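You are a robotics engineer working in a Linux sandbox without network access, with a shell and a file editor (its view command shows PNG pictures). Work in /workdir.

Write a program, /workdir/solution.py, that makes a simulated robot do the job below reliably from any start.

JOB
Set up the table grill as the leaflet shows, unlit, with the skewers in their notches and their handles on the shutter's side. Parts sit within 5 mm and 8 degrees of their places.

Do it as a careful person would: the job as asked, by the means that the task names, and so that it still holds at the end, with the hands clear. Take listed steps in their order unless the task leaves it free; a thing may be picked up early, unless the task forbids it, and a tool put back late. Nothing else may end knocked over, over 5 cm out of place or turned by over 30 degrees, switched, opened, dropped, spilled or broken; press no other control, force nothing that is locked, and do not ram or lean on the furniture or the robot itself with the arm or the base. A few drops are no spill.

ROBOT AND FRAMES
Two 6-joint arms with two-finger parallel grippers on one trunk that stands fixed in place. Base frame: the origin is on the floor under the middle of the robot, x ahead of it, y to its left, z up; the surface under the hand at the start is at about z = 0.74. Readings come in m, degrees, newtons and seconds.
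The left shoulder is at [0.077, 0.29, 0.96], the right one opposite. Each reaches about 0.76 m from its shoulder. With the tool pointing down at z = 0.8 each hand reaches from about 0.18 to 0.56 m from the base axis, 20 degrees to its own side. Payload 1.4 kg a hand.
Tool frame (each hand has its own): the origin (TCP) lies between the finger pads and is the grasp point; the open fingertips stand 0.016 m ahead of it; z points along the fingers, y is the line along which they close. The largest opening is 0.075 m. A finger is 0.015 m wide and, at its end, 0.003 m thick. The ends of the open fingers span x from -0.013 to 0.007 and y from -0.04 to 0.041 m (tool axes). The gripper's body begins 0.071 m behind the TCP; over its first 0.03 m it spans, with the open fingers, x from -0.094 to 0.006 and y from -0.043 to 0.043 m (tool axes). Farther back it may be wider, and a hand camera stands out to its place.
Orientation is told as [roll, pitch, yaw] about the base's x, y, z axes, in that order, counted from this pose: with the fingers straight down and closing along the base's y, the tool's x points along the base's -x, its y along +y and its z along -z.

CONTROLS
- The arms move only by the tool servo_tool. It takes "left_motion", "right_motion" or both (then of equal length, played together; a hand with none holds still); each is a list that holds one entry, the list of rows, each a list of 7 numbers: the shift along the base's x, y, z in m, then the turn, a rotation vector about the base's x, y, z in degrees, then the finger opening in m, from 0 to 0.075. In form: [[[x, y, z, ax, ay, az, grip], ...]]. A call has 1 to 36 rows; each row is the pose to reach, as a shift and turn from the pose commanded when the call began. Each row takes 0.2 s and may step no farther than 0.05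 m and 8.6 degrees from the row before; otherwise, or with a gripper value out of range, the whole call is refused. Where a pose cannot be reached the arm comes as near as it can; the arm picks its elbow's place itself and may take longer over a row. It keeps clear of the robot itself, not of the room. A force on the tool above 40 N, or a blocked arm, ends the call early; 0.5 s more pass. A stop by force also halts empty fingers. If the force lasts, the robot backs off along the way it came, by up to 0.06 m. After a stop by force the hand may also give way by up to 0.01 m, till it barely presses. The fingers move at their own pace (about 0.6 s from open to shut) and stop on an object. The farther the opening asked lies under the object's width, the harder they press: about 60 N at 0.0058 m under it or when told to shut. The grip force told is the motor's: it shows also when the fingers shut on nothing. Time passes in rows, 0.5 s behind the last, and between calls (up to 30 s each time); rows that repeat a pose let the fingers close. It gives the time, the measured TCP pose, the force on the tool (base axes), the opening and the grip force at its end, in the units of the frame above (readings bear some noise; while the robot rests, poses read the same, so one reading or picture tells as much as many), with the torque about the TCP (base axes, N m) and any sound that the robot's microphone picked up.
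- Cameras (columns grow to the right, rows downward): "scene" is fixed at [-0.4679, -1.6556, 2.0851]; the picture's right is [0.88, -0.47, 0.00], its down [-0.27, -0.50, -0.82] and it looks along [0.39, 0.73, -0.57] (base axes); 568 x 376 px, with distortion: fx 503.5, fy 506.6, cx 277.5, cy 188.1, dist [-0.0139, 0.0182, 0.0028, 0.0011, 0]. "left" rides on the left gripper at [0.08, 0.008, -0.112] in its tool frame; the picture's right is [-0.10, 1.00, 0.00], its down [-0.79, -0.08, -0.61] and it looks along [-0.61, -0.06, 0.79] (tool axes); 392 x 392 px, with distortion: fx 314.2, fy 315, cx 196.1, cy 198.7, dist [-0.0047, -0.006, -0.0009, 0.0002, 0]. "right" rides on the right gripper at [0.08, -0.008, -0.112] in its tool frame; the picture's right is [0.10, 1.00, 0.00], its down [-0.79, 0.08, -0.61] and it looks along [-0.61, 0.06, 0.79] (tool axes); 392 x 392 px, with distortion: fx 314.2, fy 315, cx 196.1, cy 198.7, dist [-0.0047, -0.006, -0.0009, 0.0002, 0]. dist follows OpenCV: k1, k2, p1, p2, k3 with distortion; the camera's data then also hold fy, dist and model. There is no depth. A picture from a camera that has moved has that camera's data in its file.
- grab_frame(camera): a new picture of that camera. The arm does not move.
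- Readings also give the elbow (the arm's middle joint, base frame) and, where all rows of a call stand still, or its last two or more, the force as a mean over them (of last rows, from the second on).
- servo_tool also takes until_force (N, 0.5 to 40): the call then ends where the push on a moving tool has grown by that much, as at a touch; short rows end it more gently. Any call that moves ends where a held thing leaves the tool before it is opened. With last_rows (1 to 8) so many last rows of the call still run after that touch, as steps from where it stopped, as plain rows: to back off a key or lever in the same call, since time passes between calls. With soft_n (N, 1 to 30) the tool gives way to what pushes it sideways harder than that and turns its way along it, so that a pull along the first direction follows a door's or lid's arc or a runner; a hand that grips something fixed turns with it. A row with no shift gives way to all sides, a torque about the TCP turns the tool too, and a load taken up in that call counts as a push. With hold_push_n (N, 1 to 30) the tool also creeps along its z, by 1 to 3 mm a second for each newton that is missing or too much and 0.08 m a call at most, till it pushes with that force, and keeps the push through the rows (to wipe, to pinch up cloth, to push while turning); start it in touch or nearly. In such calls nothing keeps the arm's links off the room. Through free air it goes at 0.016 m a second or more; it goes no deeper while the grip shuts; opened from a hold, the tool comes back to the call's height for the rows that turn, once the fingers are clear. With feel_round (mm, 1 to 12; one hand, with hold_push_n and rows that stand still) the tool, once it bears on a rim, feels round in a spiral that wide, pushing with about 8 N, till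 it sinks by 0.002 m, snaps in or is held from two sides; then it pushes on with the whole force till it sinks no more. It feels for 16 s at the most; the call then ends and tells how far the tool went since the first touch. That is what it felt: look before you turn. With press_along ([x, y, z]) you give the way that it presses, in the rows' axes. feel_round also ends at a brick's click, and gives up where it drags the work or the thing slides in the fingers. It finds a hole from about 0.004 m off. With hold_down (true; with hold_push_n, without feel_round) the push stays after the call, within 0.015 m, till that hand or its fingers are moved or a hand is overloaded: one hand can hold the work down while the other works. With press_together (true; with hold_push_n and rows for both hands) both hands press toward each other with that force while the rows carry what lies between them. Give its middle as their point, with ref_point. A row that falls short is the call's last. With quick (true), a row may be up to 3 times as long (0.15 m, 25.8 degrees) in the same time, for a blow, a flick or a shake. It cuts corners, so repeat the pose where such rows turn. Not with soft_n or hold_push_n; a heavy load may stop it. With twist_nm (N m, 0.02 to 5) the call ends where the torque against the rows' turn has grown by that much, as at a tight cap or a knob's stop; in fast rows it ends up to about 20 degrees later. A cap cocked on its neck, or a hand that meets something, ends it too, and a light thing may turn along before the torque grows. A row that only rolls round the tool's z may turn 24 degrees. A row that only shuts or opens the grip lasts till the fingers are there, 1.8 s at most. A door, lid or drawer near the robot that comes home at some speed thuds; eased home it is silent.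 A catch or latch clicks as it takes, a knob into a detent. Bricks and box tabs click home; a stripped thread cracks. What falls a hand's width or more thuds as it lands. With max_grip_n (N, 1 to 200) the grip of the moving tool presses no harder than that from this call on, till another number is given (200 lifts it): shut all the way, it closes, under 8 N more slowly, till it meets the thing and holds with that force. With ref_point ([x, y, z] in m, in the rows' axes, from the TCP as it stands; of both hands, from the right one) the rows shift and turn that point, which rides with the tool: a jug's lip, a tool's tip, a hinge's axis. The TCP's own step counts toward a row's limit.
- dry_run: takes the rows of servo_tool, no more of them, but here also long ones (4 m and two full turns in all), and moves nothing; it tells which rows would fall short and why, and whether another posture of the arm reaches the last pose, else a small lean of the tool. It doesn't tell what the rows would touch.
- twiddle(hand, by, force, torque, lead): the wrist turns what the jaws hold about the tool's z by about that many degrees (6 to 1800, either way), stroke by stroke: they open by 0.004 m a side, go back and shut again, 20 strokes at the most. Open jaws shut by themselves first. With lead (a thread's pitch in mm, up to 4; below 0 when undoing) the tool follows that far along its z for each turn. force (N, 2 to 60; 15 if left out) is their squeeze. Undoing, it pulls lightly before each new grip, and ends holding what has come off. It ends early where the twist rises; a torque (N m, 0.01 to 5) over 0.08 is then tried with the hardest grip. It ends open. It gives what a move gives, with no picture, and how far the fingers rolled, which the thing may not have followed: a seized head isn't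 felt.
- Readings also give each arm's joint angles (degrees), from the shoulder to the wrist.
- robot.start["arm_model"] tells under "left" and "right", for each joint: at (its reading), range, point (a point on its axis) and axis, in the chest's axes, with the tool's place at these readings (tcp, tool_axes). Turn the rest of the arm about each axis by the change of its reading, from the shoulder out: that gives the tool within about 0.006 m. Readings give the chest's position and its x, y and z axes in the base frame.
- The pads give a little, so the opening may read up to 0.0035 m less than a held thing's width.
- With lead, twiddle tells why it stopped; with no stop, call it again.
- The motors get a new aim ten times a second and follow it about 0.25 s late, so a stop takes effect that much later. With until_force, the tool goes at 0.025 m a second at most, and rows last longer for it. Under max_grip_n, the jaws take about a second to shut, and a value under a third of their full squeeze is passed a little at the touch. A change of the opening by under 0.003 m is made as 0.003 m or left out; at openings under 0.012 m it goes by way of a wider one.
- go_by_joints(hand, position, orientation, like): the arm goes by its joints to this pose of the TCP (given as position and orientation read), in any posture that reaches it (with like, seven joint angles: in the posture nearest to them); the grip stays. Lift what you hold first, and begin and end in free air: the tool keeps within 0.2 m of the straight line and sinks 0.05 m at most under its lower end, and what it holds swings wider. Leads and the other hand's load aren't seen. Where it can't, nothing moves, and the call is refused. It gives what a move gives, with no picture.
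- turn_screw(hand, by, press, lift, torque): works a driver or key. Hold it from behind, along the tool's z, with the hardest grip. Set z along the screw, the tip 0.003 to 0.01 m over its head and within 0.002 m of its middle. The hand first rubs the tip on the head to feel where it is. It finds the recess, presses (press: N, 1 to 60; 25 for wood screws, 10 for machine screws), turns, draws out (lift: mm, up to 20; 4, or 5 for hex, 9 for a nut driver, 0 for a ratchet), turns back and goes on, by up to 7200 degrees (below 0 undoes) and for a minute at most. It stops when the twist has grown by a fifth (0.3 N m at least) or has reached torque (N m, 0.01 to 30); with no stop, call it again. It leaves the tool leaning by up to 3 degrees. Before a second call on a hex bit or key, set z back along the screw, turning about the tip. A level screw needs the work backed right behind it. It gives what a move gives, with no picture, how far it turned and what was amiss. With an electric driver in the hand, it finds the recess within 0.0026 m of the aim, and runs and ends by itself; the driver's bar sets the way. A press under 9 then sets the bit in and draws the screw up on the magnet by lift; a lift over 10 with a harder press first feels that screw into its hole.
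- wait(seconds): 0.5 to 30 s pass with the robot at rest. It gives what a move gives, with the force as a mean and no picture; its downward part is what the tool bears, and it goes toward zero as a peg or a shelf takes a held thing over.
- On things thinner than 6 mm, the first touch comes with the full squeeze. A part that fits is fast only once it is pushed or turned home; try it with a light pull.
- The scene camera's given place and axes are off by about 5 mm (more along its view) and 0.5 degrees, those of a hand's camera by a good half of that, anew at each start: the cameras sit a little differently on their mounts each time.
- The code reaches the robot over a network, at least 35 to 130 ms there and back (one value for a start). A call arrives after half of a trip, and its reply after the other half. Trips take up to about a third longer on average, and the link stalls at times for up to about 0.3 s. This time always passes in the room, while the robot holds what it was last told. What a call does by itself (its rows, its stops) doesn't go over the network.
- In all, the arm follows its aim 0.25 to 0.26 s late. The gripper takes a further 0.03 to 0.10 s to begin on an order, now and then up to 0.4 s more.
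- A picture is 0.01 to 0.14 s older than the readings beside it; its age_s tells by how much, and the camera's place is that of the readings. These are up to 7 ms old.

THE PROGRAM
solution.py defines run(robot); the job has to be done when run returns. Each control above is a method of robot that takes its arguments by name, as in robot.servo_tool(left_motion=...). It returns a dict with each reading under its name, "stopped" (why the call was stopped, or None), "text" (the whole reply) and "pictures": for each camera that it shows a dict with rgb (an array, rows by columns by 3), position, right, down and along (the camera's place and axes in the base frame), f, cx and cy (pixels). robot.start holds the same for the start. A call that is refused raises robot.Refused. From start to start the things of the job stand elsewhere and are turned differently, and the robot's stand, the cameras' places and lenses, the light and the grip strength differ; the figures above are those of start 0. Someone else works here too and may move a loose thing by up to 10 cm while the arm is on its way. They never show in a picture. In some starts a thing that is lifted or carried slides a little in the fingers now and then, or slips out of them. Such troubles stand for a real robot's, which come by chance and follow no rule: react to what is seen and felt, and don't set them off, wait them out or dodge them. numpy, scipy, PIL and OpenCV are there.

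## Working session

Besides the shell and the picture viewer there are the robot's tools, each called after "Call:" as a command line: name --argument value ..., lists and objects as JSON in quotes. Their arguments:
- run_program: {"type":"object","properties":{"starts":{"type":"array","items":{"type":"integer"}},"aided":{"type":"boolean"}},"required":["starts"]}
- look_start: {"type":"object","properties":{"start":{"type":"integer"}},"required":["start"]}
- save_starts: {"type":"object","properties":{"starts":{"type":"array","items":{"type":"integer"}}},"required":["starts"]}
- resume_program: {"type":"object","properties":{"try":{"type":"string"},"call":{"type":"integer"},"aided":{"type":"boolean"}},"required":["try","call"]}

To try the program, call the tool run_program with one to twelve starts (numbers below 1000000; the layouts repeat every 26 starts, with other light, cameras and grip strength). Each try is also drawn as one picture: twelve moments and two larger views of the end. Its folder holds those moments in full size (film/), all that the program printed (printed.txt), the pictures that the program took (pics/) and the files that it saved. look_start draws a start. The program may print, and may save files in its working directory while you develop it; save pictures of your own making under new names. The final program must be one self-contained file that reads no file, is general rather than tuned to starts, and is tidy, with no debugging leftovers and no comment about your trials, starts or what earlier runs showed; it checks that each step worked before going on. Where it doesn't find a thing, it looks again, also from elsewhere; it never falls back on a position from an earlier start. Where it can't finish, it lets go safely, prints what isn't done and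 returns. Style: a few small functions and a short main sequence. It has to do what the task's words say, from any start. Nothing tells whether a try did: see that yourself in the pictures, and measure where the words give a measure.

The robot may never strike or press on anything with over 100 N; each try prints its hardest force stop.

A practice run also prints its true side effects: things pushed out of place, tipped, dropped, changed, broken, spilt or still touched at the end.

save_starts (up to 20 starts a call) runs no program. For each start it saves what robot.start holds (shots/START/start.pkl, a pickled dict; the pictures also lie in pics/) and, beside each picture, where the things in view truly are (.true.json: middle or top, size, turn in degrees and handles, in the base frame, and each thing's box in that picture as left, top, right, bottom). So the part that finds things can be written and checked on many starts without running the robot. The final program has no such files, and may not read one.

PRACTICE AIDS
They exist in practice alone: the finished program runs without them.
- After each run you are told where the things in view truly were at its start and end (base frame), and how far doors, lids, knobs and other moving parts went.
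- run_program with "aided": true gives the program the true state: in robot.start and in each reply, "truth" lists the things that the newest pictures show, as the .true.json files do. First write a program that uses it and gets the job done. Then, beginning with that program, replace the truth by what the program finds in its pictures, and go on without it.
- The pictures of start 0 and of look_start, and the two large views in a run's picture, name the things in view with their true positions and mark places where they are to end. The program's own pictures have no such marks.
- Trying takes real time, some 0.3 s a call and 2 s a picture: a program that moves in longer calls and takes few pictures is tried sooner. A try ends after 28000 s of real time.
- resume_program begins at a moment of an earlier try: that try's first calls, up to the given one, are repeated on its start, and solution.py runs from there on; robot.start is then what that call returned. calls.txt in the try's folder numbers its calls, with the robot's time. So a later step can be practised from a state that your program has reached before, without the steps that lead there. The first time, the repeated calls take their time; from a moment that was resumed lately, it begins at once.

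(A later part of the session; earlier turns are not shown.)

```bash
cd /workdir; wc -l src/*.py; cat build.py; cat ed.py; cat src/i_slide.py src/j_main.py
```

```text
   306 src/a_geo.py
   210 src/b_see.py
   219 src/c_arm.py
    91 src/d_plan.py
   102 src/e_find.py
   207 src/f_bench.py
   151 src/g_grip.py
   348 src/h_hand.py
   265 src/i_slide.py
   113 src/j_main.py
  2012 total
import glob,sys
src=''.join(open(f).read() for f in sorted(glob.glob('/workdir/src/[a-y]_*.py')))
open('/workdir/core.py','w').write(src)
if len(sys.argv)>1:
    open('/workdir/solution.py','w').write(src+''.join('\n\n'+open(f).read() for f in sys.argv[1:] if f!='final'))
def sub(f,*pairs):
    f=f if f.startswith('x_') or f.startswith('t') else 'src/'+f.removesuffix('.py')+'.py'
    s=open(f).read()
    for a,b in zip(pairs[::2],pairs[1::2]):
        assert s.count(a)==1,(f,a,s.count(a));s=s.replace(a,b)
    open(f,'w').write(s)
def cut(f,a,b,new):
    f=f if f.startswith('x_') or f.startswith('t') else 'src/'+f.removesuffix('.py')+'.py'
    s=open(f).read();assert s.count(a)==1,(f,a,s.count(a));i=s.index(a);j=s.index(b,i+1) if b else len(s)
    open(f,'w').write(s[:i]+new+s[j:])


# ---------------------------------------------------------------- making room by sliding the grill

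# Where the grill's walls may be pinched: along the front and at the ends.
PINCHES = shift(*np.array([(-80, 0, 80, -122, 122), (-58, -58, -58, 0, 0), [91] * 5]) * MM) @ turn(Z, np.r_[0, 0, 0, 90, 90] * DEG)
PINCH_OPENING = 32 * MM
FOOTING = 90 * MM  # how far from its middle the grill's weight rests, which tells how it turns as it is dragged


def hardship(bench, part, pose=None, grill=None, limit=35):
    """How hard a part will be to take when its turn comes, if need be with it or the grill at another pose."""
    trial, gone = copy(bench), list(GRIPS)[:None if part.kind in SKEWERS else list(GRIPS).index(part.kind) + 1]
    trial.things = [thing for thing in bench.things if thing.kind not in gone and not thing.carrier]
    trial.grill = bench.grill if grill is None else SimpleNamespace(pose=grill)
    picks = [pick_stop(trial, arm, part, part.pose if pose is None else pose) for arm in bench.arms]
    return np.clip(cheapest([[(pick,)] for pick in picks], limit)[0], 5, limit)


@lru_cache(maxsize=None)
def front_row():
    """For each place in the front row of charcoal, the tool's poses over it that keep off the walls, seen from the grill."""
    (spots, holds, _, costs, _), grill = grips('charcoal'), shift(z=TABLE)
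    poses = [shift(z=11 * MM) @ place @ (spots @ holds)[costs < 3] for _, place in STEPS[6:8]]
    return [tools[hand_room(grill @ tools, 29 * MM, [(SHAPES['grill'], grill)]) > 0] for tools in poses]


def strain(bench, grill):
    """A cost that grows with every bit by which the grill, at this pose, is too far off for laying the front row."""
    nearer = shift(x=-np.arange(24)[:, None] * 4 * MM) @ grill
    return 2 * sum(np.all([arm.slack(nearer @ tools) < 5 * DEG for arm in bench.arms], (0, 2)).sum() for tools in front_row())


def in_the_way(bench, thing, path):
    return thing.carrier is not bench.grill and elbow_room(bench.grill.shape, path[1:], [(thing.shape, thing.pose)]).min() < 6 * MM


def displacement(bench, grill):
    """How far from its site the grill is at this pose, in units of what it may be in the end."""
    move = untwist(inv(bench.site) @ grill)
    return max(norm(move[:2]) / 0.043, abs(move[5]) / (22 * DEG))


def slides(bench, headings, limit):
    """The slides that meet nothing but charcoal and keep the displacement in bounds: each an arm, its grasp, and the path."""
    others = [thing for thing in bench.things if thing.kind != 'charcoal']
    flip, tilt = combinations((0, np.pi), np.array((0, 10, 20, 30, 40)) * DEG)
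    for pinch, heading, length in itertools.product(PINCHES, headings, (0.022, 0.038)):
        x, y = length * np.cos(heading), length * np.sin(heading)
        move = np.array([x, y, 0, 0, 0, (pinch[X, 3] * y - pinch[Y, 3] * x) / FOOTING ** 2])
        path = bench.grill.pose @ twist(np.linspace(0 * move, move, 5))
        if displacement(bench, path[-1]) > limit or any(in_the_way(bench, thing, path) for thing in others):
            continue
        for arm, grasp in itertools.product(bench.arms, pinch @ turn(Z, flip) @ turn(Y, -tilt) @ DOWN @ shift(*-PAD)):
            way = path[0] @ grasp @ shift(z=-np.array([0, 0.02, BACK]))
            if arm.slack(np.vstack([way, path @ grasp])).min() > 4 * DEG and hand_room(
                    way, PINCH_OPENING, bench.obstacles(arm)).min() > 4 * MM:
                yield arm, grasp, path
                break


def slide(bench, arm, grasp, path):
    grill, lag = bench.grill, np.zeros(3)
    arm.set_grip(PINCH_OPENING)
    bench.go(arm, arm.joints_for(grill.pose @ grasp @ shift(z=-BACK)))
    if not bench.check_grill(arm.look()) or max(arm.move(grill.pose @ grasp @ shift(z=-back)) for back in (0.015, 0)) > 8 * MM:
        raise Trouble('the fingers did not get round the wall of the grill')
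    arm.set_grip(0, max_grip_n=200)
    start = (grill.pose @ grasp - arm.pose)[:3, 3]
    for _ in range(7):
        arm.move(shift(*lag - start) @ path[-1] @ grasp, pace=0.15, touch=True)
        short = ((path[-1] @ grasp - arm.pose)[:3, 3] - start) * (1, 1, 0)
        lag += short * min(1, 0.011 / norm(short))
        log('  slide short', short * 1000, arm.force)
        if norm(short) < 3 * MM or norm(arm.force[:2]) > 27:
            break
    grill.put(shift(*-short) @ path[-1], LYING * (1, 1, 0.3, 0.3, 0.3, 1))
    arm.move(arm.pose)
    arm.set_grip(PINCH_OPENING)
    arm.move(arm.pose @ shift(z=-BACK))
    bench.find_grill()


def set_aside(bench, part, path):
    """Carries a part out of the grill's path."""
    def plan():
        picks = [pick_stop(bench, arm, part, part.pose) for arm in bench.arms]
        return cheapest([[(pick, place_stop(bench, pick.arm, part, spot))] for pick in picks for spot in spots[:8]])[1:]
    spots = free_spots(bench, part, 100)
    spots = spots[elbow_room(part.shape, spots, [(bench.grill.shape, pose) for pose in path]) > 0.028]
    pick, end, _ = pick_up(bench, plan)
    put(bench, pick.arm, end.pose[None])


def make_room(bench, parts, limit):
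    """Slides the grill a little if it bars the way to some of the parts or stands too far off; tells whether it did."""
    def total(parts, path):
        blocking = [thing for thing in bench.things if thing.kind == 'charcoal' and in_the_way(bench, thing, path)]
        return (sum(hardship(bench, part, grill=path[-1]) for part in parts if part not in blocking)
                + sum(hardship(bench, part) + 1 for part in blocking) + strain(bench, path[-1]) * (limit > 1)
                + 2 * (displacement(bench, path[-1]) > 1))
    stay = np.array([bench.grill.pose] * 2)
    parts = [part for part in parts if box_distance(apply(inv(stay[0]), part.middle[None]), bench.grill.shape.bounds[None]) < 0.13]
    barred = [part for part in parts if hardship(bench, part) > hardship(bench, part, grill=shift(x=9)) + 6]
    log('barred', len(barred), 'strain', strain(bench, stay[0]))
    if barred or limit > 1 and strain(bench, stay[0]) > 6:
        choices = slides(bench, np.arange(0, -181, -30) * DEG, limit)
        for arm, grasp, path in sorted(choices, key=lambda choice: total(barred, choice[2]))[:3]:
            log('  after', s6(inv(stay[0]) @ path[-1]), total(parts, path), total(parts, stay), strain(bench, path[-1]))
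            if total(parts, path) < total(parts, stay) - 4:
                for thing in bench.things:
                    if in_the_way(bench, thing, path):
                        set_aside(bench, thing, path)
                slide(bench, arm, grasp, path)
                return True


def slide_back(bench):
    """Slides the grill back until it stands near enough to its site."""
    for _ in range(5):
        if (now := displacement(bench, bench.grill.pose)) > 1.04:
            choices = slides(bench, np.arange(0, 360, 30) * DEG, now - 0.1)
            slide(bench, *min(choices, key=lambda choice: (max(displacement(bench, choice[2][-1]), 0.95), strain(bench, choice[2][-1]))))


# ---------------------------------------------------------------- raking in what lies out of reach

RUN_UP = 22 * MM
Pushes = namedtuple('Pushes', 'part ends strokes poses costs')


def apart(shape, poses, goals):
    """How far a part's ends are, at each of the poses, from where they are at the nearest goal."""
    ends = np.outer((-0.35, 0.35), shape.size * (1, 0, 0))
    return norm(apply(poses, ends)[:, None] - apply(goals, ends), axis=-1).mean(-1).min(-1, initial=1)


def easy_poses(bench, part):
    """The nearest poses to which a part can slide and in which it is easy to take."""
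    spots, holds, widths, costs, _ = grips(part.kind)
    (x, y, yaw), plain = RNG.uniform(-1, 1, (3, 500000)), (costs < 5) & (holds[:, X, Z] > 0.5)
    poses, rows = shift(0.1 * x - 0.05, 0.33 * y ** 3) @ part.pose @ turn(Z, yaw * np.pi / 2), RNG.choice(np.flatnonzero(plain), len(x))
    tools, obstacles = shift(z=5 * MM) @ poses @ (spots @ holds)[rows], bench.obstacles(bench.arms[0], part)
    good = np.flatnonzero(np.max([arm.slack(tools) for arm in bench.arms], 0) > 2 * DEG)
    for share in np.linspace(1, 0.2, 9):
        middles = part.middle + share * (poses[good] - part.pose)[:, None, :3, 3] + (0, 0, MM)
        good = good[clearance(middles, 0.0, obstacles) > 11 * MM]
    poses = np.vstack([poses[some[(elbow_room(part.shape, poses[some], obstacles) > -MM) & (
        hand_room(tools[some], widths[rows[some]] + 8 * MM, obstacles) > 2 * MM)]] for some in np.array_split(good, 20)])
    poses = poses[np.argsort(apart(part.shape, poses, part.pose[None]))[:80]]
    poses = np.array(list(itertools.islice((pose for pose in poses if hardship(bench, part, pose, limit=5.5) < 5.5), 8)))
    return poses if part.kind in SKEWERS else np.vstack([poses, poses @ turn(Z, np.pi)])


def pushes(bench, part, goals):
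    """The pushes that do most to make a part easy to take: where each ends, its way, the part's pose then, and a cost.

    Flat parts are pushed by their handles. At the swirl's distance from the middle, a push turns as much as it shifts.
    """
    body, height, swirl = (part.shape.bounds, 7 * MM, 22 * MM) if part.kind in ROUND else (part.shape.boxes[1], 14 * MM, 45 * MM)
    (low, high), side = body[X], body[Y, 1]
    spots = [(low, 0, 0), (high, 0, np.pi)] + [(x, sign * side, -sign * np.pi / 2) for sign in (-1, 1)
                                               for x in np.array((-30, -16, -7, 0, 7, 16, 30)) * MM if abs(x) < 0.8 * high]
    spot, slant, length = combinations(range(len(spots)), (-0.4, 0, 0.4), (0.015, 0.03, 0.05))
    x, y, heading = np.array(spots)[spot].T + np.outer((0, 0, 1), slant)
    ways, lever = np.c_[np.cos(heading), np.sin(heading), 0 * x], x * np.sin(heading) - y * np.cos(heading)
    travel = length / (1 + (lever / swirl) ** 2)
    poses = part.pose @ twist(np.c_[ways * travel[:, None], 0 * x, 0 * x, travel * lever / swirl ** 2])
    gains = (apart(part.shape, part.pose[None], goals) - apart(part.shape, poses, goals)) * (1 - abs(slant) / 2)
    gains *= (spot > 1) | (length < 0.04) & (part.kind not in SKEWERS)  # pushed end on for long, a part swerves
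    gains *= elbow_room(part.shape, poses, bench.obstacles(bench.arms[0], part)) > -3 * MM
    best = np.argsort(-gains)[:min(np.sum(gains > 0), 24)]
    ends = apply(part.pose, np.c_[x, y, 0 * x + height] + ways * length[:, None])
    strokes = ways @ part.pose[:3, :3].T * (length + RUN_UP)[:, None]
    return Pushes(part, ends[best], strokes[best], poses[best], 3 * np.log(gains.max() / gains[best]))


def rake_poses(arm, stick, spots, ways):
    """Chance poses in which a stick pushes at these spots, with its flank if it lies low or else with its tip; and costs."""
    (low, high), (steep, side, end) = stick.shape.bounds[X], RNG.uniform(size=(3, len(spots))) > np.array([[0.2], [0.5], [0.5]])
    swing, slope, roll = RNG.uniform(-1, 1, (3, len(spots)))
    heading = np.where(steep, np.arctan2(*(spots - arm.foot.base[:3, 3])[:, 1::-1].T) + 1.5 * swing,
                       np.arctan2(ways[:, Y], ways[:, X]) + np.pi * (side - 0.5) + 0.3 * swing)
    poses = turn(Z, heading) @ turn(Y, np.where(steep, 66 + 22 * slope, 12 + 7 * slope) * DEG) @ turn(X, np.where(steep, np.pi, 0.3) * roll)
    tip = stick.shape.size / 2 * (0, 1, 1) * (stick.kind == 'rail')
    lead, sunk = abs(np.einsum('ni,nij->nj', ways, poses[:, :3, :3])) @ tip, abs(poses[:, Z, :3]) @ tip
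    spots = spots - ways * lead[:, None] + np.outer(sunk, (0, 0, 1)) + 0.02 * ~steep[:, None] * poses[:, :3, X] * (1, 1, 0)
    poses = shift(*spots.T) @ poses @ turn(Z, np.pi * end) @ shift(-np.where(end, low, high), 0, -stick.shape.middle[Z])
    return poses, np.where(steep, (1 - slope) ** 2 / 4, swing ** 2 + roll ** 2)


def rake_stop(bench, arm, stick, choice):
    """Ways to make one of the pushes with a rail or a skewer, so that nothing else touches and the arm has reach to spare."""
    which = RNG.choice(len(choice.ends), 40000 if stick is arm.held else 4000, p=softmax(-choice.costs / 2))
    backs = -choice.strokes[which]
    ways = -backs / norm(backs, axis=1, keepdims=True)
    poses, costs = rake_poses(arm, stick, choice.ends[which], ways)
    stop = load_stop(bench, arm, stick, poses[0], poses, backs, 0 * costs, costs + choice.costs[which])
    for row, costs in enumerate(stop.costs):
        tools = stop.ways([row], slice(None))[0]
        costs += NEVER * (np.minimum(arm.slack(tools), arm.slack(shift(*(backs + (0, 0, 0.04)).T) @ tools)) < 3 * DEG)
    good, part = np.flatnonzero(stop.costs.min(0) < NEVER), choice.part
    for offsets, around, room in ((backs + (RUN_UP - 3 * MM) * ways, [(part.shape, part.pose)], 0), (backs, stop.obstacles, 4 * MM), *(
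            (share * backs, [other for other in stop.obstacles if other[0] is not part.shape], 4 * MM) for share in (0, 0.5))):
        good = good[elbow_room(stick.shape, shift(*offsets[good].T) @ poses[good], around) > room]
    stop.costs += NEVER * ~np.isin(np.arange(len(poses)), good)
    stop.least, stop.outcomes = stop.costs.min(1), choice.poses[which]
    return stop


def rake(bench, part):
    """Draws a part to where it can be taken, if there is a way to: with a rail or, once they bear skewers, a skewer."""
    def plan():
        picks = [pick_stop(bench, arm, stick, stick.pose) for stick in sticks for arm in bench.arms]
        return cheapest([[(pick, ends[pick.arm])] for pick in picks])[1:]
    kinds = SKEWERS if any(thing.carrier for thing in bench.things if thing.kind in SKEWERS) else ['rail']
    sticks = [thing for thing in bench.things if thing.kind in kinds and thing is not part]
    try:
        goals = easy_poses(bench, part)
        log("RAKE goals", *map(s6, goals[:8:3]))
        ends = {arm: rake_stop(bench, arm, sticks[0], pushes(bench, part, goals)) for arm in bench.arms}
        plan()
    except SETBACKS:
        log('RAKE impossible')
        return
    pick, end, grip = pick_up(bench, plan)
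    log('RAKE', part.kind, s6(part.pose), pick.arm.side, pick.least[grip], end.least[grip], s6(inv(pick.part.pose) @ pick.arm.pose))
    for _ in range(12):
        stroke(bench, pick.arm, part, goals)
        if hardship(bench, part, limit=8) < 8:
            break
    empty_hands(bench)


def stroke(bench, arm, part, goals):
    """One push with the rake, and a look at where the part has got to."""
    _, (stop,), _ = cheapest([[(rake_stop(bench, arm, arm.held, pushes(bench, part, goals)),)]])
    (tool, back, _), outcome, over = stop.best(0), stop.outcomes[stop.costs[0].argmin()], shift(z=0.04)
    sticks = np.array([shift(*back), np.eye(4)]) @ tool @ inv(arm.pose) @ arm.held.pose
    bench.go(arm, arm.joints_for(over @ shift(*back) @ tool))
    look_with_load(bench, arm.look())
    start, end = sticks @ inv(arm.held.pose) @ arm.pose
    for pose in (over @ start, shift(z=0.01) @ start, start, start):
        arm.move(pose)
    arm.move(end, pace=0.15)
    log('  pushed', (end - start)[:3, 3] * 1000, 'to', s6(outcome), 'rail', arm.held.pose[:3, X] * 100)
    arm.move(over @ shift(*0.2 * (start - end)[:3, 3]) @ end)
    follow(bench, arm, part, outcome)


def follow(bench, arm, part, outcome):
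    """Finds where a push has left a part."""
    spots = np.vstack(apply(np.array([part.pose, outcome]), RNG.choice(part.shape.skin, 50)))
    spots += RNG.normal(size=spots.shape) * (0.015, 0.015, 0)
    for _ in range(4):
        shot = bench.best_look(arm, viewpoints(spots, 0.2, 0.48), lambda tools: np.mean(
            in_sight(arm, tools, spots, bench.screens()) ** 0.3, 1))
        if shot and bench.check_grill(shot):
            screens = bench.screens() + [(arm.held.shape.cores, arm.held.pose)]
            for _, pose, _ in detect([shot], outcome, [part.kind] * 3, screens, (-0.15, 0.15, -0.15, 0.15)):
                part.put(pose, LYING)
                shown = np.mean(in_sight(arm, arm.pose[None], apply(pose, part.shape.skin), bench.screens()) > 0)
                if norm((pose - outcome)[:3, 3]) < 0.05 and shown > 0.45 and bench.locate(shot, part, 0.7):
                    return
    raise Trouble('the %s was lost from sight' % part.kind)


# ---------------------------------------------------------------- the job

def pending(bench):
    return [(kind, place) for kind, place in STEPS
            if not any(part.inspected and seated(part, [(kind, place)]) for part in bench.things if part.kind == kind)]


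def bring_within_reach(bench, kind):
    """Eases the way to the parts while that is simple: the grill slides best empty, and a free rail rakes best."""
    loose = [thing for thing in bench.things if thing.kind in GRIPS and thing.kind != 'shutter' and not thing.carrier]
    if sum(part.kind == 'rail' for part in loose) == 2:
        if kind == 'rail':
            slide_back(bench)
        for _ in range(4):
            if not make_room(bench, [part for part in loose if kind in ('shutter', part.kind)], 1 if kind == 'rail' else 2):
                break
    wanted, limit = [part for part in loose if part.kind in (SKEWERS if kind == 'rail' else [kind])], 25 if kind in SKEWERS else 10
    far = [part for part in wanted if hardship(bench, part, limit=limit) == limit]
    for part in far if kind == 'rail' else far[:far == wanted]:
        rake(bench, part)


def advance(bench, steps):
    """Carries one part to the place of the first of these steps, or to where it can be gripped better."""
    kind, place = steps[0]
    parts = [part for part in bench.things if part.kind == kind and not seated(part)]
    astray = [part for part in parts if part.carrier is bench.grill]
    if not parts:
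        raise Trouble('no %s was found' % kind)
    if not astray:
        bring_within_reach(bench, kind)
        if len(pending(bench)) > len(steps):
            return  # the rake came out of the grill, and goes back first
    for part in astray:
        part.corrections += 1
        if kind == 'charcoal' and apart(part.shape, part.pose[None], bench.grill.pose @ place @ turn(Z, np.array((0, np.pi)))) < 0.018:
            return shove(bench, part, place)
    pick, end, grip = pick_up(bench, lambda: plan_carry(bench, astray or parts, bench.grill.pose @ place))
    put(bench, pick.arm, end.pose[None], end.least[grip] + 9)
    log('PLACED', kind, s6(inv(bench.grill.pose @ end.pose) @ pick.part.pose), seated(pick.part))


def back_off(bench):
    """Takes the hands up and out of whatever they have met, and notes what has slipped out of them."""
    for arm in bench.arms:
        if arm.held:
            arm.note(arm.robot.wait(seconds=1.5))
            if arm.width < 2.5 * MM:
                bench.things.remove(arm.held)
                bench.dropped.add(arm.held.kind)
                arm.held = None
        if arm.grip == 0 and not arm.held:
            arm.set_grip(arm.width + 8 * MM)
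        if arm.pose[Z, 3] < TABLE + 0.13:
            arm.move(lifted(arm.pose, arm.held.pose) if arm.held else arm.pose @ shift(z=-0.04))


def empty_hands(bench):
    for arm in bench.arms:
        if arm.held:
            put(bench, arm, inv(bench.grill.pose) @ np.vstack([free_spots(bench, arm.held, 60), arm.held.origin[None]]))
        if hand_room(arm.pose[None], OPEN, bench.obstacles(arm))[0] < 5 * MM:
            bench.go(arm, PARKED)
        arm.set_grip(OPEN)


def take_stock(bench):
    """Frees the hands and finds everything afresh."""
    back_off(bench)
    bench.find_grill()
    empty_hands(bench)
    for part in [part for part in bench.things if part.carrier is bench.grill and not (part.inspected and seated(part))]:
        with suppress(Trouble):
            inspect(bench, bench.nearest_arm(part), part)
    bench.find_things()
    for kind, place in pending(bench)[:1]:
        if sum(thing.kind == kind for thing in bench.things) < KIT.count(kind):
            search_grill(bench, kind, place)


def finish(bench):
    """Lets go of everything and takes the hands clear."""
    with suppress(*SETBACKS):
        back_off(bench)
        empty_hands(bench)
    for arm in sorted(bench.arms, key=lambda arm: -norm(arm.joints - PARKED)):
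        with suppress(*SETBACKS):
            if arm.held:
                bench.go(arm, arm.joints_for(shift(z=0.04) @ arm.held.origin @ inv(arm.held.pose) @ arm.pose))
                arm.send(np.eye(4), shift(z=np.arange(-1, -11, -1) * 5 * MM), until_force=15)
        with suppress(*SETBACKS):
            arm.held = None
            arm.set_grip(max(arm.grip, arm.width + 8 * MM))
            bench.go(arm, PARKED)


def run(robot):
    bench, tries, in_doubt = Bench(robot), Counter(), True
    while (steps := pending(bench)) and tries[len(steps)] < 16:
        tries[len(steps)] += 1
        try:
            if in_doubt:
                take_stock(bench)
            else:
                advance(bench, steps)
            in_doubt = False
        except SETBACKS as trouble:
            print('Setback:', trouble)
            in_doubt = True
    finish(bench)
    print('Not in place: ' + ', '.join(kind for kind, _ in pending(bench)) if pending(bench) else 'The grill is set up.')
```

```bash
cd /workdir; cat src/h_hand.py
```

```text
# ---------------------------------------------------------------- taking and placing

# The leaflet's steps: each part's kind and its place, seen from the grill.
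STEPS = ([('shutter', shift(0, -70.2 * MM, 16.6 * MM)), ('pan', shift(0, 0, 20.5 * MM))]
         + [('grate', shift(x * MM, 0, 46 * MM)) for x in (-57.5, 57.5)]
         + [('charcoal', shift(x * MM, y * MM, 51.3 * MM)) for y in (23.5, -23.5) for x in (-56, 56)]
         + [('rail', shift(0, y * MM, 86.6 * MM)) for y in (43, -43)]
         + [(kind, shift(x * MM, 0.7 * MM, 95.6 * MM) @ turn(Z, 90 * DEG)) for kind, x in zip(3 * SKEWERS, range(-88, 89, 44))])
# How a part is fed into its guides, one corner first: the height of their mouth and how deep the corner dips; then,
# along x and y, the part's slant, how far it first keeps off the low side, and how far it is then pressed towards it.
GUIDES = {
    'shutter': (45, 4, (8, 0), (3, 0), (3.5, 0)),
    'pan': (46, 6, (3, 8), (4, 4), (6, 6)),
    'grate': (100, 6, (0, 7), (0, 4), (0, 5)),
    'rail': (100, 3.5, (0, 14), (0, 3.5), (0, 6.5)),
}
ASTRAY = six(4, 4), six(10, 10)  # how far a part may lie from where it was put
TUMBLED = six((7, 7, 6), (0, 10, 15))  # the same for charcoal that may lie on top of something
SQUEEZE = {'chicken': 10, 'leek': 10, 'charcoal': 30}  # newtons; the other parts bear the full grip


def free_spots(bench, part, count):
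    """Places in easy reach where a part may be set down for a new grip: on the table or, the pan, across the grill."""
    x, y, yaw = RNG.uniform((*WORK_PLACE[::2], -np.pi), (*WORK_PLACE[1::2], np.pi), (4000, 3)).T
    spots = bench.site @ shift(x, y) @ turn(Z, yaw)
    reach = np.min([norm(spots[:, :2, 3] - arm.foot.base[:2, 3], axis=1) for arm in bench.arms], 0)
    spots = spots[(reach < 0.54) & (spots[:, X, 3] > 0.26)]
    room = elbow_room(part.shape, spots, bench.obstacles(bench.arms[0], part))
    room *= apply(inv(bench.site) @ spots, part.shape.foot)[..., Y].min(1) > WORK_PLACE[2] + 0.03
    order = np.argsort(-room.clip(0, 0.022), kind='stable')
    rim = bench.grill.pose @ shift(np.array((-0.06, 0, 0.06)), 0, 0.1) @ turn(Z, 90 * DEG)
    return np.vstack([rim[:3 * (part.kind == 'pan')], spots[order[room[order] > 0.01]]])[:count]


def plan_carry(bench, parts, place):
    """The first carry of the best way to get one of the parts to the place, and the grip for it."""
    ends = {arm: place_stop(bench, arm, parts[0], place) for arm in bench.arms}
    picks = [pick_stop(bench, arm, part, part.pose) for part in parts for arm in bench.arms]
    plans = [[(pick, ends[pick.arm])] for pick in picks]
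    if cheapest(plans, 7)[0] > 7 and parts[0].kind != 'shutter':
        _, (easiest,), _ = cheapest([[(pick,)] for pick in picks])
        for spot in free_spots(bench, easiest.part, 12):
            firsts = [(pick, place_stop(bench, pick.arm, pick.part, spot)) for pick in picks if pick.part is easiest.part]
            seconds = [(pick_stop(bench, arm, easiest.part, spot), ends[arm]) for arm in bench.arms]
            plans += itertools.product(firsts, seconds)
    return cheapest(plans)[1:]


def lifted(tool, pose):
    """The tool's pose once it has lifted a part at this pose clear of the table or of the grill."""
    return shift(z=0.04 if pose[Z, 3] < TABLE + 0.01 else max(TABLE + 0.115 - pose[Z, 3], 0.04)) @ tool


def find_again(bench, shot, part, doubt=1 / 8):
    """Finds a part near where it was, unless the shot cannot show it. The shutter is told best by its holder."""
    was, thing = part.middle, part.carrier or part
    if len(bench.sight(shot, part).points) < 20:
        found = bench.check_grill(shot)
    elif thing is bench.grill:
        found = bench.check_grill(shot) and (part.kind == 'charcoal' or bench.locate(shot, part))
    else:
        BELIEF.widen(thing.slots, doubt * lying(thing.pose))
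        found = bench.locate(shot, thing, 0.6, [3 * lying(thing.pose)]) and (thing is part or bench.locate(shot, part))
    if not found or norm(part.middle - was) > 0.02:
        raise Trouble('the %s is not where it was' % part.kind)


def reach_for(bench, pick, grip):
    """Brings the open hand before a part and looks closely; tells whether there is still room for the grip."""
    arm, part, doubt = pick.arm, pick.part, 1 / 2
    tool, _, opening = pick.best(grip)
    way = inv(pick.pose) @ tool @ shift(z=-np.array([0, 0.01, 0.025, BACK]))
    planned = hand_room(part.pose @ way, opening, bench.obstacles(arm)).min()
    if in_sight(arm, part.pose @ way[-1:], part.middle[None], [(bench.grill.shape.cores, bench.grill.pose)]) < 1.1:
        find_again(bench, bench.look_at(arm, part), part, doubt)
        doubt = 1 / 8
    arm.set_grip(opening)
    bench.go(arm, arm.joints_for(part.pose @ way[-1]))
    shot = arm.look()
    find_again(bench, shot, part, doubt)
    for other in bench.things:
        if other is not part and other.carrier is None and other.kind != 'leaflet' and hand_room(
                tool[None], opening, [(other.shape, other.pose)])[0] < 0.015 and len(bench.sight(shot, other).points) > 50:
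            bench.locate(shot, other, 0.7, [lying(other.pose)])
    room = hand_room(part.pose @ way, opening, bench.obstacles(arm)).min()
    return room > min(planned - 0.5 * MM, 3.5 * MM) and arm.slack(part.pose @ way).min() > -DEG


def take(bench, pick, grip, squeeze):
    """Grips the part before the hand, unless its width shows that it has rolled on its side."""
    arm, part, grasp = pick.arm, pick.part, inv(pick.pose) @ pick.best(grip)[0]
    spot, hold, width, *_ = (table[grip] for table in grips(part.kind))
    bench.failed_grips.append(part.pose @ grasp)
    for back in (0.025, 0.019, 0.008):
        if arm.move(part.pose @ grasp @ shift(z=-back)) > 8 * MM:
            raise Trouble('something is in the way to the %s' % part.kind)
        if back > 0.02:
            find_again(bench, arm.look(), part)
    if arm.move(part.pose @ grasp) > 5 * MM:
        raise Trouble('the fingers did not get round the %s' % part.kind)
    pose, opening = turn(Y, untwist(inv(arm.pose) @ part.pose @ grasp)[3 + Y]) @ inv(hold), arm.grip
    pose[:3, 3] = (inv(arm.pose) @ part.pose @ spot)[:3, 3] * (1, 0, 1)
    arm.set_grip(0, max_grip_n=squeeze or SQUEEZE.get(part.kind, 200))
    if part.kind in SKEWERS and not part.carrier and 16 * MM < arm.width < 22 * MM < 0.85 * width:
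        arm.set_grip(opening)
        arm.move(arm.pose @ shift(z=-BACK))
        pose = shift(z=3.5 * MM) @ part.pose @ part.shape.rolled(90 * DEG)
        part.put(pose, lying(pose))
        return False
    if not 0.9 * width - 4 * MM < arm.width < width + 6 * MM:
        raise Trouble('the %s was not gripped well' % part.kind)
    arm.held, part.origin = part, part.pose
    part.put(pose @ inv(spot), six(0.3, 0.5) if part.kind in GUIDES else six(0.6, 1.5), arm)
    BELIEF.widen(part.slots, sliding(part, 1.5, 1.2))
    return True


def seize(bench, plan, squeeze=None):
    """Grips a part as planned, and plans again if a close look calls for it; returns the carry's stops and its grip."""
    for _ in range(4):
        (pick, *ends), grip = plan()
        if reach_for(bench, pick, grip) and take(bench, pick, grip, squeeze):
            return pick, *ends, grip
    raise Trouble('no room to grip the %s' % pick.part.kind)


def pick_up(bench, plan):
    """Grips a part and lifts it; at full stretch the lift leans towards the arm's foot."""
    pick, end, grip = seize(bench, plan)
    arm, origin = pick.arm, pick.part.origin
    up = lifted(arm.pose, origin)
    inward = unit((arm.foot.base - up)[:2, 3]) * (origin[Z, 3] < TABLE + 0.01 and arm.slack(up) < 5 * DEG)
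    arm.move(shift(*12 * MM * inward) @ up)
    bench.failed_grips.pop()
    return pick, end, grip


def sliding(part, millimetres, degrees):
    """The doubt about a held part that may slide and swivel between the pads; a round one may also roll and slew.

    Its distance from the camera gets little of it: the camera can hardly tell that.
    """
    across, depth = part.base[Y, :3] ** 2, (SIGHT_LINE @ part.base[:3, :3]) ** 2
    return six((1.1 - across - depth) * millimetres, np.maximum(across, 0.5 * (part.kind in ROUND)) * degrees)


def look_with_load(bench, shot):
    """Finds how the held part lies between the pads, and where the grill is."""
    part = shot.arm.held
    bench.locate(shot, part, 0.5, [sliding(part, 3.5, 4), sliding(part, 7, 12)])
    if not bench.check_grill(shot):
        raise Trouble('the grill is not where it was')


def entry(part, release, sides, share):
    """The poses that feed a part into its guides, low towards the sides and with a share of its full slant."""
    mouth, dip, slant, off, press = (np.array(measure) * MM for measure in GUIDES[part.kind])
    up = np.r_[np.where(slant, share * sides * np.tan(slant / MM * DEG), release[:2, Z]), 1]
    slanted = release @ twist(np.r_[0, 0, 0, np.cross((0, 0, 1), up @ release[:3, :3])])
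    slanted = shift(-0.1 * release[X, 3], 0, mouth - dip - apply(slanted, part.shape.foot)[:, Z].min()) @ slanted
    level = shift(-0.1 * release[X, 3], 0, max(mouth - dip - 2 * MM - apply(release, part.shape.foot)[:, Z].max(), 0)) @ release
    off, press = np.multiply((-off, press), min(share, 1) * sides)
    return np.array([shift(*off, dip + 5 * MM) @ slanted, shift(*off) @ slanted, shift(*press) @ slanted, shift(*press) @ level])


def way_in(bench, arm, release):
    """The poses of the held part, seen from the grill, from just over its place to within its guides, if it has any."""
    part = arm.held
    if part.kind not in GUIDES or norm(release[:2, 3]) > 0.08 or release[Z, 3] > (GUIDES[part.kind][0] + 20) * MM:
        return [shift(z=5 * MM) @ release]

    def cost(choice):
        tools = bench.grill.pose @ entry(part, release, *choice) @ inv(part.pose) @ arm.pose
        room, slack = hand_room(tools, arm.width, bench.obstacles(arm)).min(), arm.slack(tools).min()
        return max(4 - room / MM, 0) ** 2 + 2 * max(2 - slack / DEG, 0) ** 2 + 12 * abs(choice[1] - 1) + RNG.uniform()
    choices = itertools.product(np.array([(1, 1), (1, -1), (-1, 1), (-1, -1)]), (1, 0.6, 0.2, 1.4, 1.8))
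    choice = min(choices, key=cost)
    log('  entry', choice)
    return entry(part, release, *choice)


def lower(bench, arm, release, rise):
    """Takes the held part down to a pose seen from the grill; tells whether it got there."""
    def aim(pose):
        return bench.grill.pose @ pose @ inv(arm.held.pose) @ arm.pose

    def miss(pose):
        return apply(inv(bench.grill.pose) @ arm.held.pose, arm.held.shape.foot) - apply(pose, arm.held.shape.foot)
    (first, *inside), way = way_in(bench, arm, release), rise @ bench.grill.pose[:3, :3] / rise[Z]
    bench.go(arm, arm.joints_for(aim(shift(*way * max(release[Z, 3] + rise[Z] - first[Z, 3], 0.025)) @ first)))
    arm.move(aim(shift(*way * 0.018) @ first))
    look_with_load(bench, arm.look())
    for height in (7 * MM, 0):
        if arm.move(aim(shift(*way * height) @ first)) > 8 * MM:
            return False
    if inside:
        arm.move(*map(aim, inside), pace=0.08, touch=True)
        log('  inside', miss(inside[-1]).mean(0) * 1000, 'top %.1f' % (miss(inside[-1])[:, Z].max() * 1000))
        if miss(inside[-1])[:, Z].mean() > 6 * MM:
            return False
    for pose in shift(z=np.arange(0, (inside or [first])[-1][Z, 3] - release[Z, 3] + 1e-6, 0.018)[::-1]) @ release:
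        arm.move(aim(pose), pace=0.25, touch=True)
        if miss(pose)[:, Z].mean() > 6 * MM:
            return False
    BELIEF.widen(arm.held.slots, sliding(arm.held, 0.3, 2 * (arm.held.kind in SKEWERS)))
    look_with_load(bench, arm.look())
    log('  bottom', arm.held.kind, miss(release).mean(0) * 1000, 'top %.1f' % (miss(release)[:, Z].max() * 1000))
    for _ in range(3):
        off = miss(release).mean(0) * (1, arm.held.kind not in GUIDES, 0)
        if arm.held.kind in ('rail', *ROUND) and 1.2 * MM < norm(off) < 6 * MM > miss(release)[:, Z].max():
            arm.aim = None
            arm.move(shift(*bench.grill.pose[:3, :3] @ -off) @ arm.pose)
            log('  nudged', miss(release).mean(0) * 1000)
    leeway = 5 if inside else 2.5 if arm.held.kind in ROUND and arm.held.middle[Z] > TABLE + 0.05 else 10
    return miss(release)[:, Z].max() < 6 * MM and norm(miss(release).mean(0)[:2]) < leeway * MM


def put(bench, arm, places, limit=NEVER):
    """Brings the held part to the handiest of the places, seen from the grill, and lets it go."""
    part = arm.held

    def plan():
        cost, (stop,), _ = cheapest([[(place_stop(bench, arm, part, place),)] for place in bench.grill.pose @ places])
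        if cost > limit:
            raise Trouble('the %s lies awkwardly in the hand' % part.kind)
        return stop.pose, *stop.best(0)
    for _ in range(4):
        place, tool, rise, opening = plan()
        on_table = place[Z, 3] < 5 * MM
        look_with_load(bench, arm.look() if on_table else bench.look_at(arm, bench.grill, near=shift(*rise) @ tool))
        place, tool, rise, opening = plan()
        release = inv(bench.grill.pose) @ tool @ inv(arm.pose) @ part.pose
        log('  release', s6(inv(place) @ release), 'opening %.0f' % (opening * 1000))
        if lower(bench, arm, release, rise):
            return let_go(bench, arm, place @ turn(Z, np.pi * (release[X, :2] @ place[X, :2] < 0)), opening, rise)
        arm.move(shift(*rise * min((TABLE + 0.125 - part.pose[Z, 3]) / rise[Z], 1)) @ arm.pose)
    raise Trouble('the %s does not go into its place' % part.kind)


def shove_stop(bench, arm, part, place):
    """Ways to take a stick of charcoal so that the hand has room at the place too."""
    stop = pick_stop(bench, arm, part, part.pose)
    plain = stop.ways

    def ways(rows, columns):
        tools, approaches, openings, costs = plain(rows, columns)
        moved = place @ inv(part.pose) @ tools
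        lack = (3 - hand_room(moved, openings, bench.obstacles(arm, part)) / MM).clip(0) + (-arm.slack(moved) / DEG).clip(0)
        return tools, approaches, openings, costs + np.minimum(lack ** 2 / 3, 25)
    stop.ways = ways
    return stop


def shove(bench, part, place):
    """Moves a stick of charcoal that lies close to its place the rest of the way, barely raising it."""
    def plan():
        return cheapest([[(shove_stop(bench, arm, part, bench.grill.pose @ place),)] for arm in bench.arms])[1:]
    place = place @ turn(Z, np.pi * (part.base[X, X] < 0))
    pick, grip = seize(bench, plan, 15)
    arm, (_, rise, opening), up = pick.arm, pick.best(grip), shift(z=3 * MM)
    goal = bench.grill.pose @ place @ inv(part.pose) @ arm.pose
    arm.move(up @ arm.pose, up @ goal, goal, pace=0.1)
    for _ in range(3):
        log('  shoved', (arm.pose - goal)[:3, 3] * 1000)
        if norm((arm.pose - goal)[:2, 3]) > MM:
            arm.move(goal)
    bench.failed_grips.pop()
    let_go(bench, arm, place, opening, rise)


def let_go(bench, arm, place, opening, rise):
    part, arm.held = arm.held, None
    part.inspected = False
    if place[Z, 3] > 5 * MM:
        part.put(place, RESTING[part.kind], bench.grill)
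    else:
        part.put(bench.grill.pose @ place, LYING)
    arm.set_grip(opening)
    arm.move(shift(*rise) @ arm.pose)
    arm.set_grip(OPEN if hand_room(arm.pose[None], OPEN, bench.obstacles(arm))[0] > 5 * MM else opening)
    if seated(part):
        inspect(bench, arm, part)


def inspect(bench, arm, part):
    """Finds where a part has come to rest in the grill, from more sides if that does not seem to be its place."""
    place, shots, sights = part.base, [], []
    leeways, jumps, method = ASTRAY, part.shape.rolled(np.array((-45, 45, 90)) * DEG) if part.kind in SKEWERS else (), fit
    if part.kind == 'charcoal':
        leeways, jumps, method = [TUMBLED] * (not seated(part)), shift(y=np.array((-9, 9)) * MM), fit_charcoal
    for _ in range(4):
        shots.append(bench.look_at(arm, part, unlike=shots))
        if bench.check_grill(shots[-1]):
            sights.append(bench.sight(shots[-1], part, bench.grill.pose @ place))
            move, left, share, _ = fit_with_leeway(sights, np.diag(RESTING[part.kind] ** 2), leeways, jumps, method)
            log('  inspect', part.kind, '%.2f' % share, s6(twist(move)))
            part.put(place @ twist(move), np.sqrt(np.diag(left)) + six(0.5, 0.3), bench.grill)
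            if len(sights) > (part.kind in ROUND) and seated(part) and share > 0.85 - 0.1 * len(sights) or (
                    len(sights) >= 3 and share > 0.55):
                part.inspected = True
                return
    bench.things.remove(part)
    raise Trouble('the %s is not where it was put' % part.kind)


def likeliest_charcoal(bench, shots, level):
    """Of all the poses in which a stick of charcoal could rest in the grill, the one that the shots bear out best."""
    stick, spread = SimpleNamespace(shape=SHAPES['charcoal']), np.diag(RESTING['charcoal'] ** 2)
    x, y, z, yaw = combinations(np.linspace(-0.096, 0.096, 9), (-0.024, 0, 0.024), (0, 0.02), np.arange(0, 180, 30) * DEG)
    poses = level @ shift(x, y, z) @ turn(Z, yaw)
    poses = poses[(abs(elbow_room(stick.shape, poses, bench.obstacles(bench.arms[0])) + 2 * MM) < 4 * MM)
                  & (abs(apply(inv(level) @ poses, stick.shape.foot)[..., :2]).max(1) < (0.125, 0.06)).all(1)]
    fits = [(*fit_charcoal([bench.sight(shot, stick, pose) for shot in shots], spread), pose) for pose in poses]
    move, _, share, pose = max(fits, key=lambda fit: fit[2])
    return [pose @ twist(move)] * (share > 0.55)


def search_grill(bench, kind, place):
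    """Looks in the grill, at the height of its place, for a part that is missing from the table."""
    arm, level, shots = bench.nearest_arm(bench.grill), bench.grill.pose @ shift(z=place[Z, 3]), []
    screens = [(thing.shape.cores, thing.pose) for thing in [bench.grill, *bench.things] if bench.grill in (thing, thing.carrier)]
    for x in (-0.07, 0, 0.07):
        spots = apply(level, RNG.uniform((x - 0.04, -0.04, 0.012), (x + 0.04, 0.04, 0.012), (60, 3)))
        shot = bench.best_look(arm, viewpoints(spots, 0.16, 0.3), lambda tools: in_sight(arm, tools, spots, screens).mean(1))
        if not (shot and bench.check_grill(shot)):
            raise Trouble('no clear view into the grill')
        shots.append(shot)
    if kind == 'charcoal':
        found = likeliest_charcoal(bench, shots, level)
    else:
        found = [pose for _, pose, _ in detect(shots, level, [kind], screens, (-0.13, 0.13, -0.07, 0.07))]
    log('SEARCH', kind, *map(s6, inv(bench.grill.pose) @ np.reshape(found, (-1, 4, 4))))
    for pose in found:
        bench.things.append(Thing(kind, inv(bench.grill.pose) @ pose, LYING, bench.grill))
        inspect(bench, arm, bench.things[-1])


def seated(part, places=STEPS):
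    """Whether a part sits at one of the places that are meant for its kind."""
    if getattr(part.carrier, 'kind', None) != 'grill':
        return False
    poses = inv([place for kind, place in places if kind == part.kind]) @ inv(part.carrier.pose) @ part.pose
    along = poses[:, X, X] if part.kind in SKEWERS else abs(poses[:, X, X])
    askew, tilt = (4, 5) if part.kind in GUIDES else (min(6.5 + 0.3 * part.corrections, 8), 30 if part.kind == 'charcoal' else 20)
    off = norm(apply(poses, part.shape.middle[None])[:, 0] - part.shape.middle, axis=1)
    return np.any((off < min(3.8 + 0.3 * part.corrections, 5) * MM) & (along > np.cos(askew * DEG)) & (poses[:, Z, Z] > np.cos(tilt * DEG)))
```

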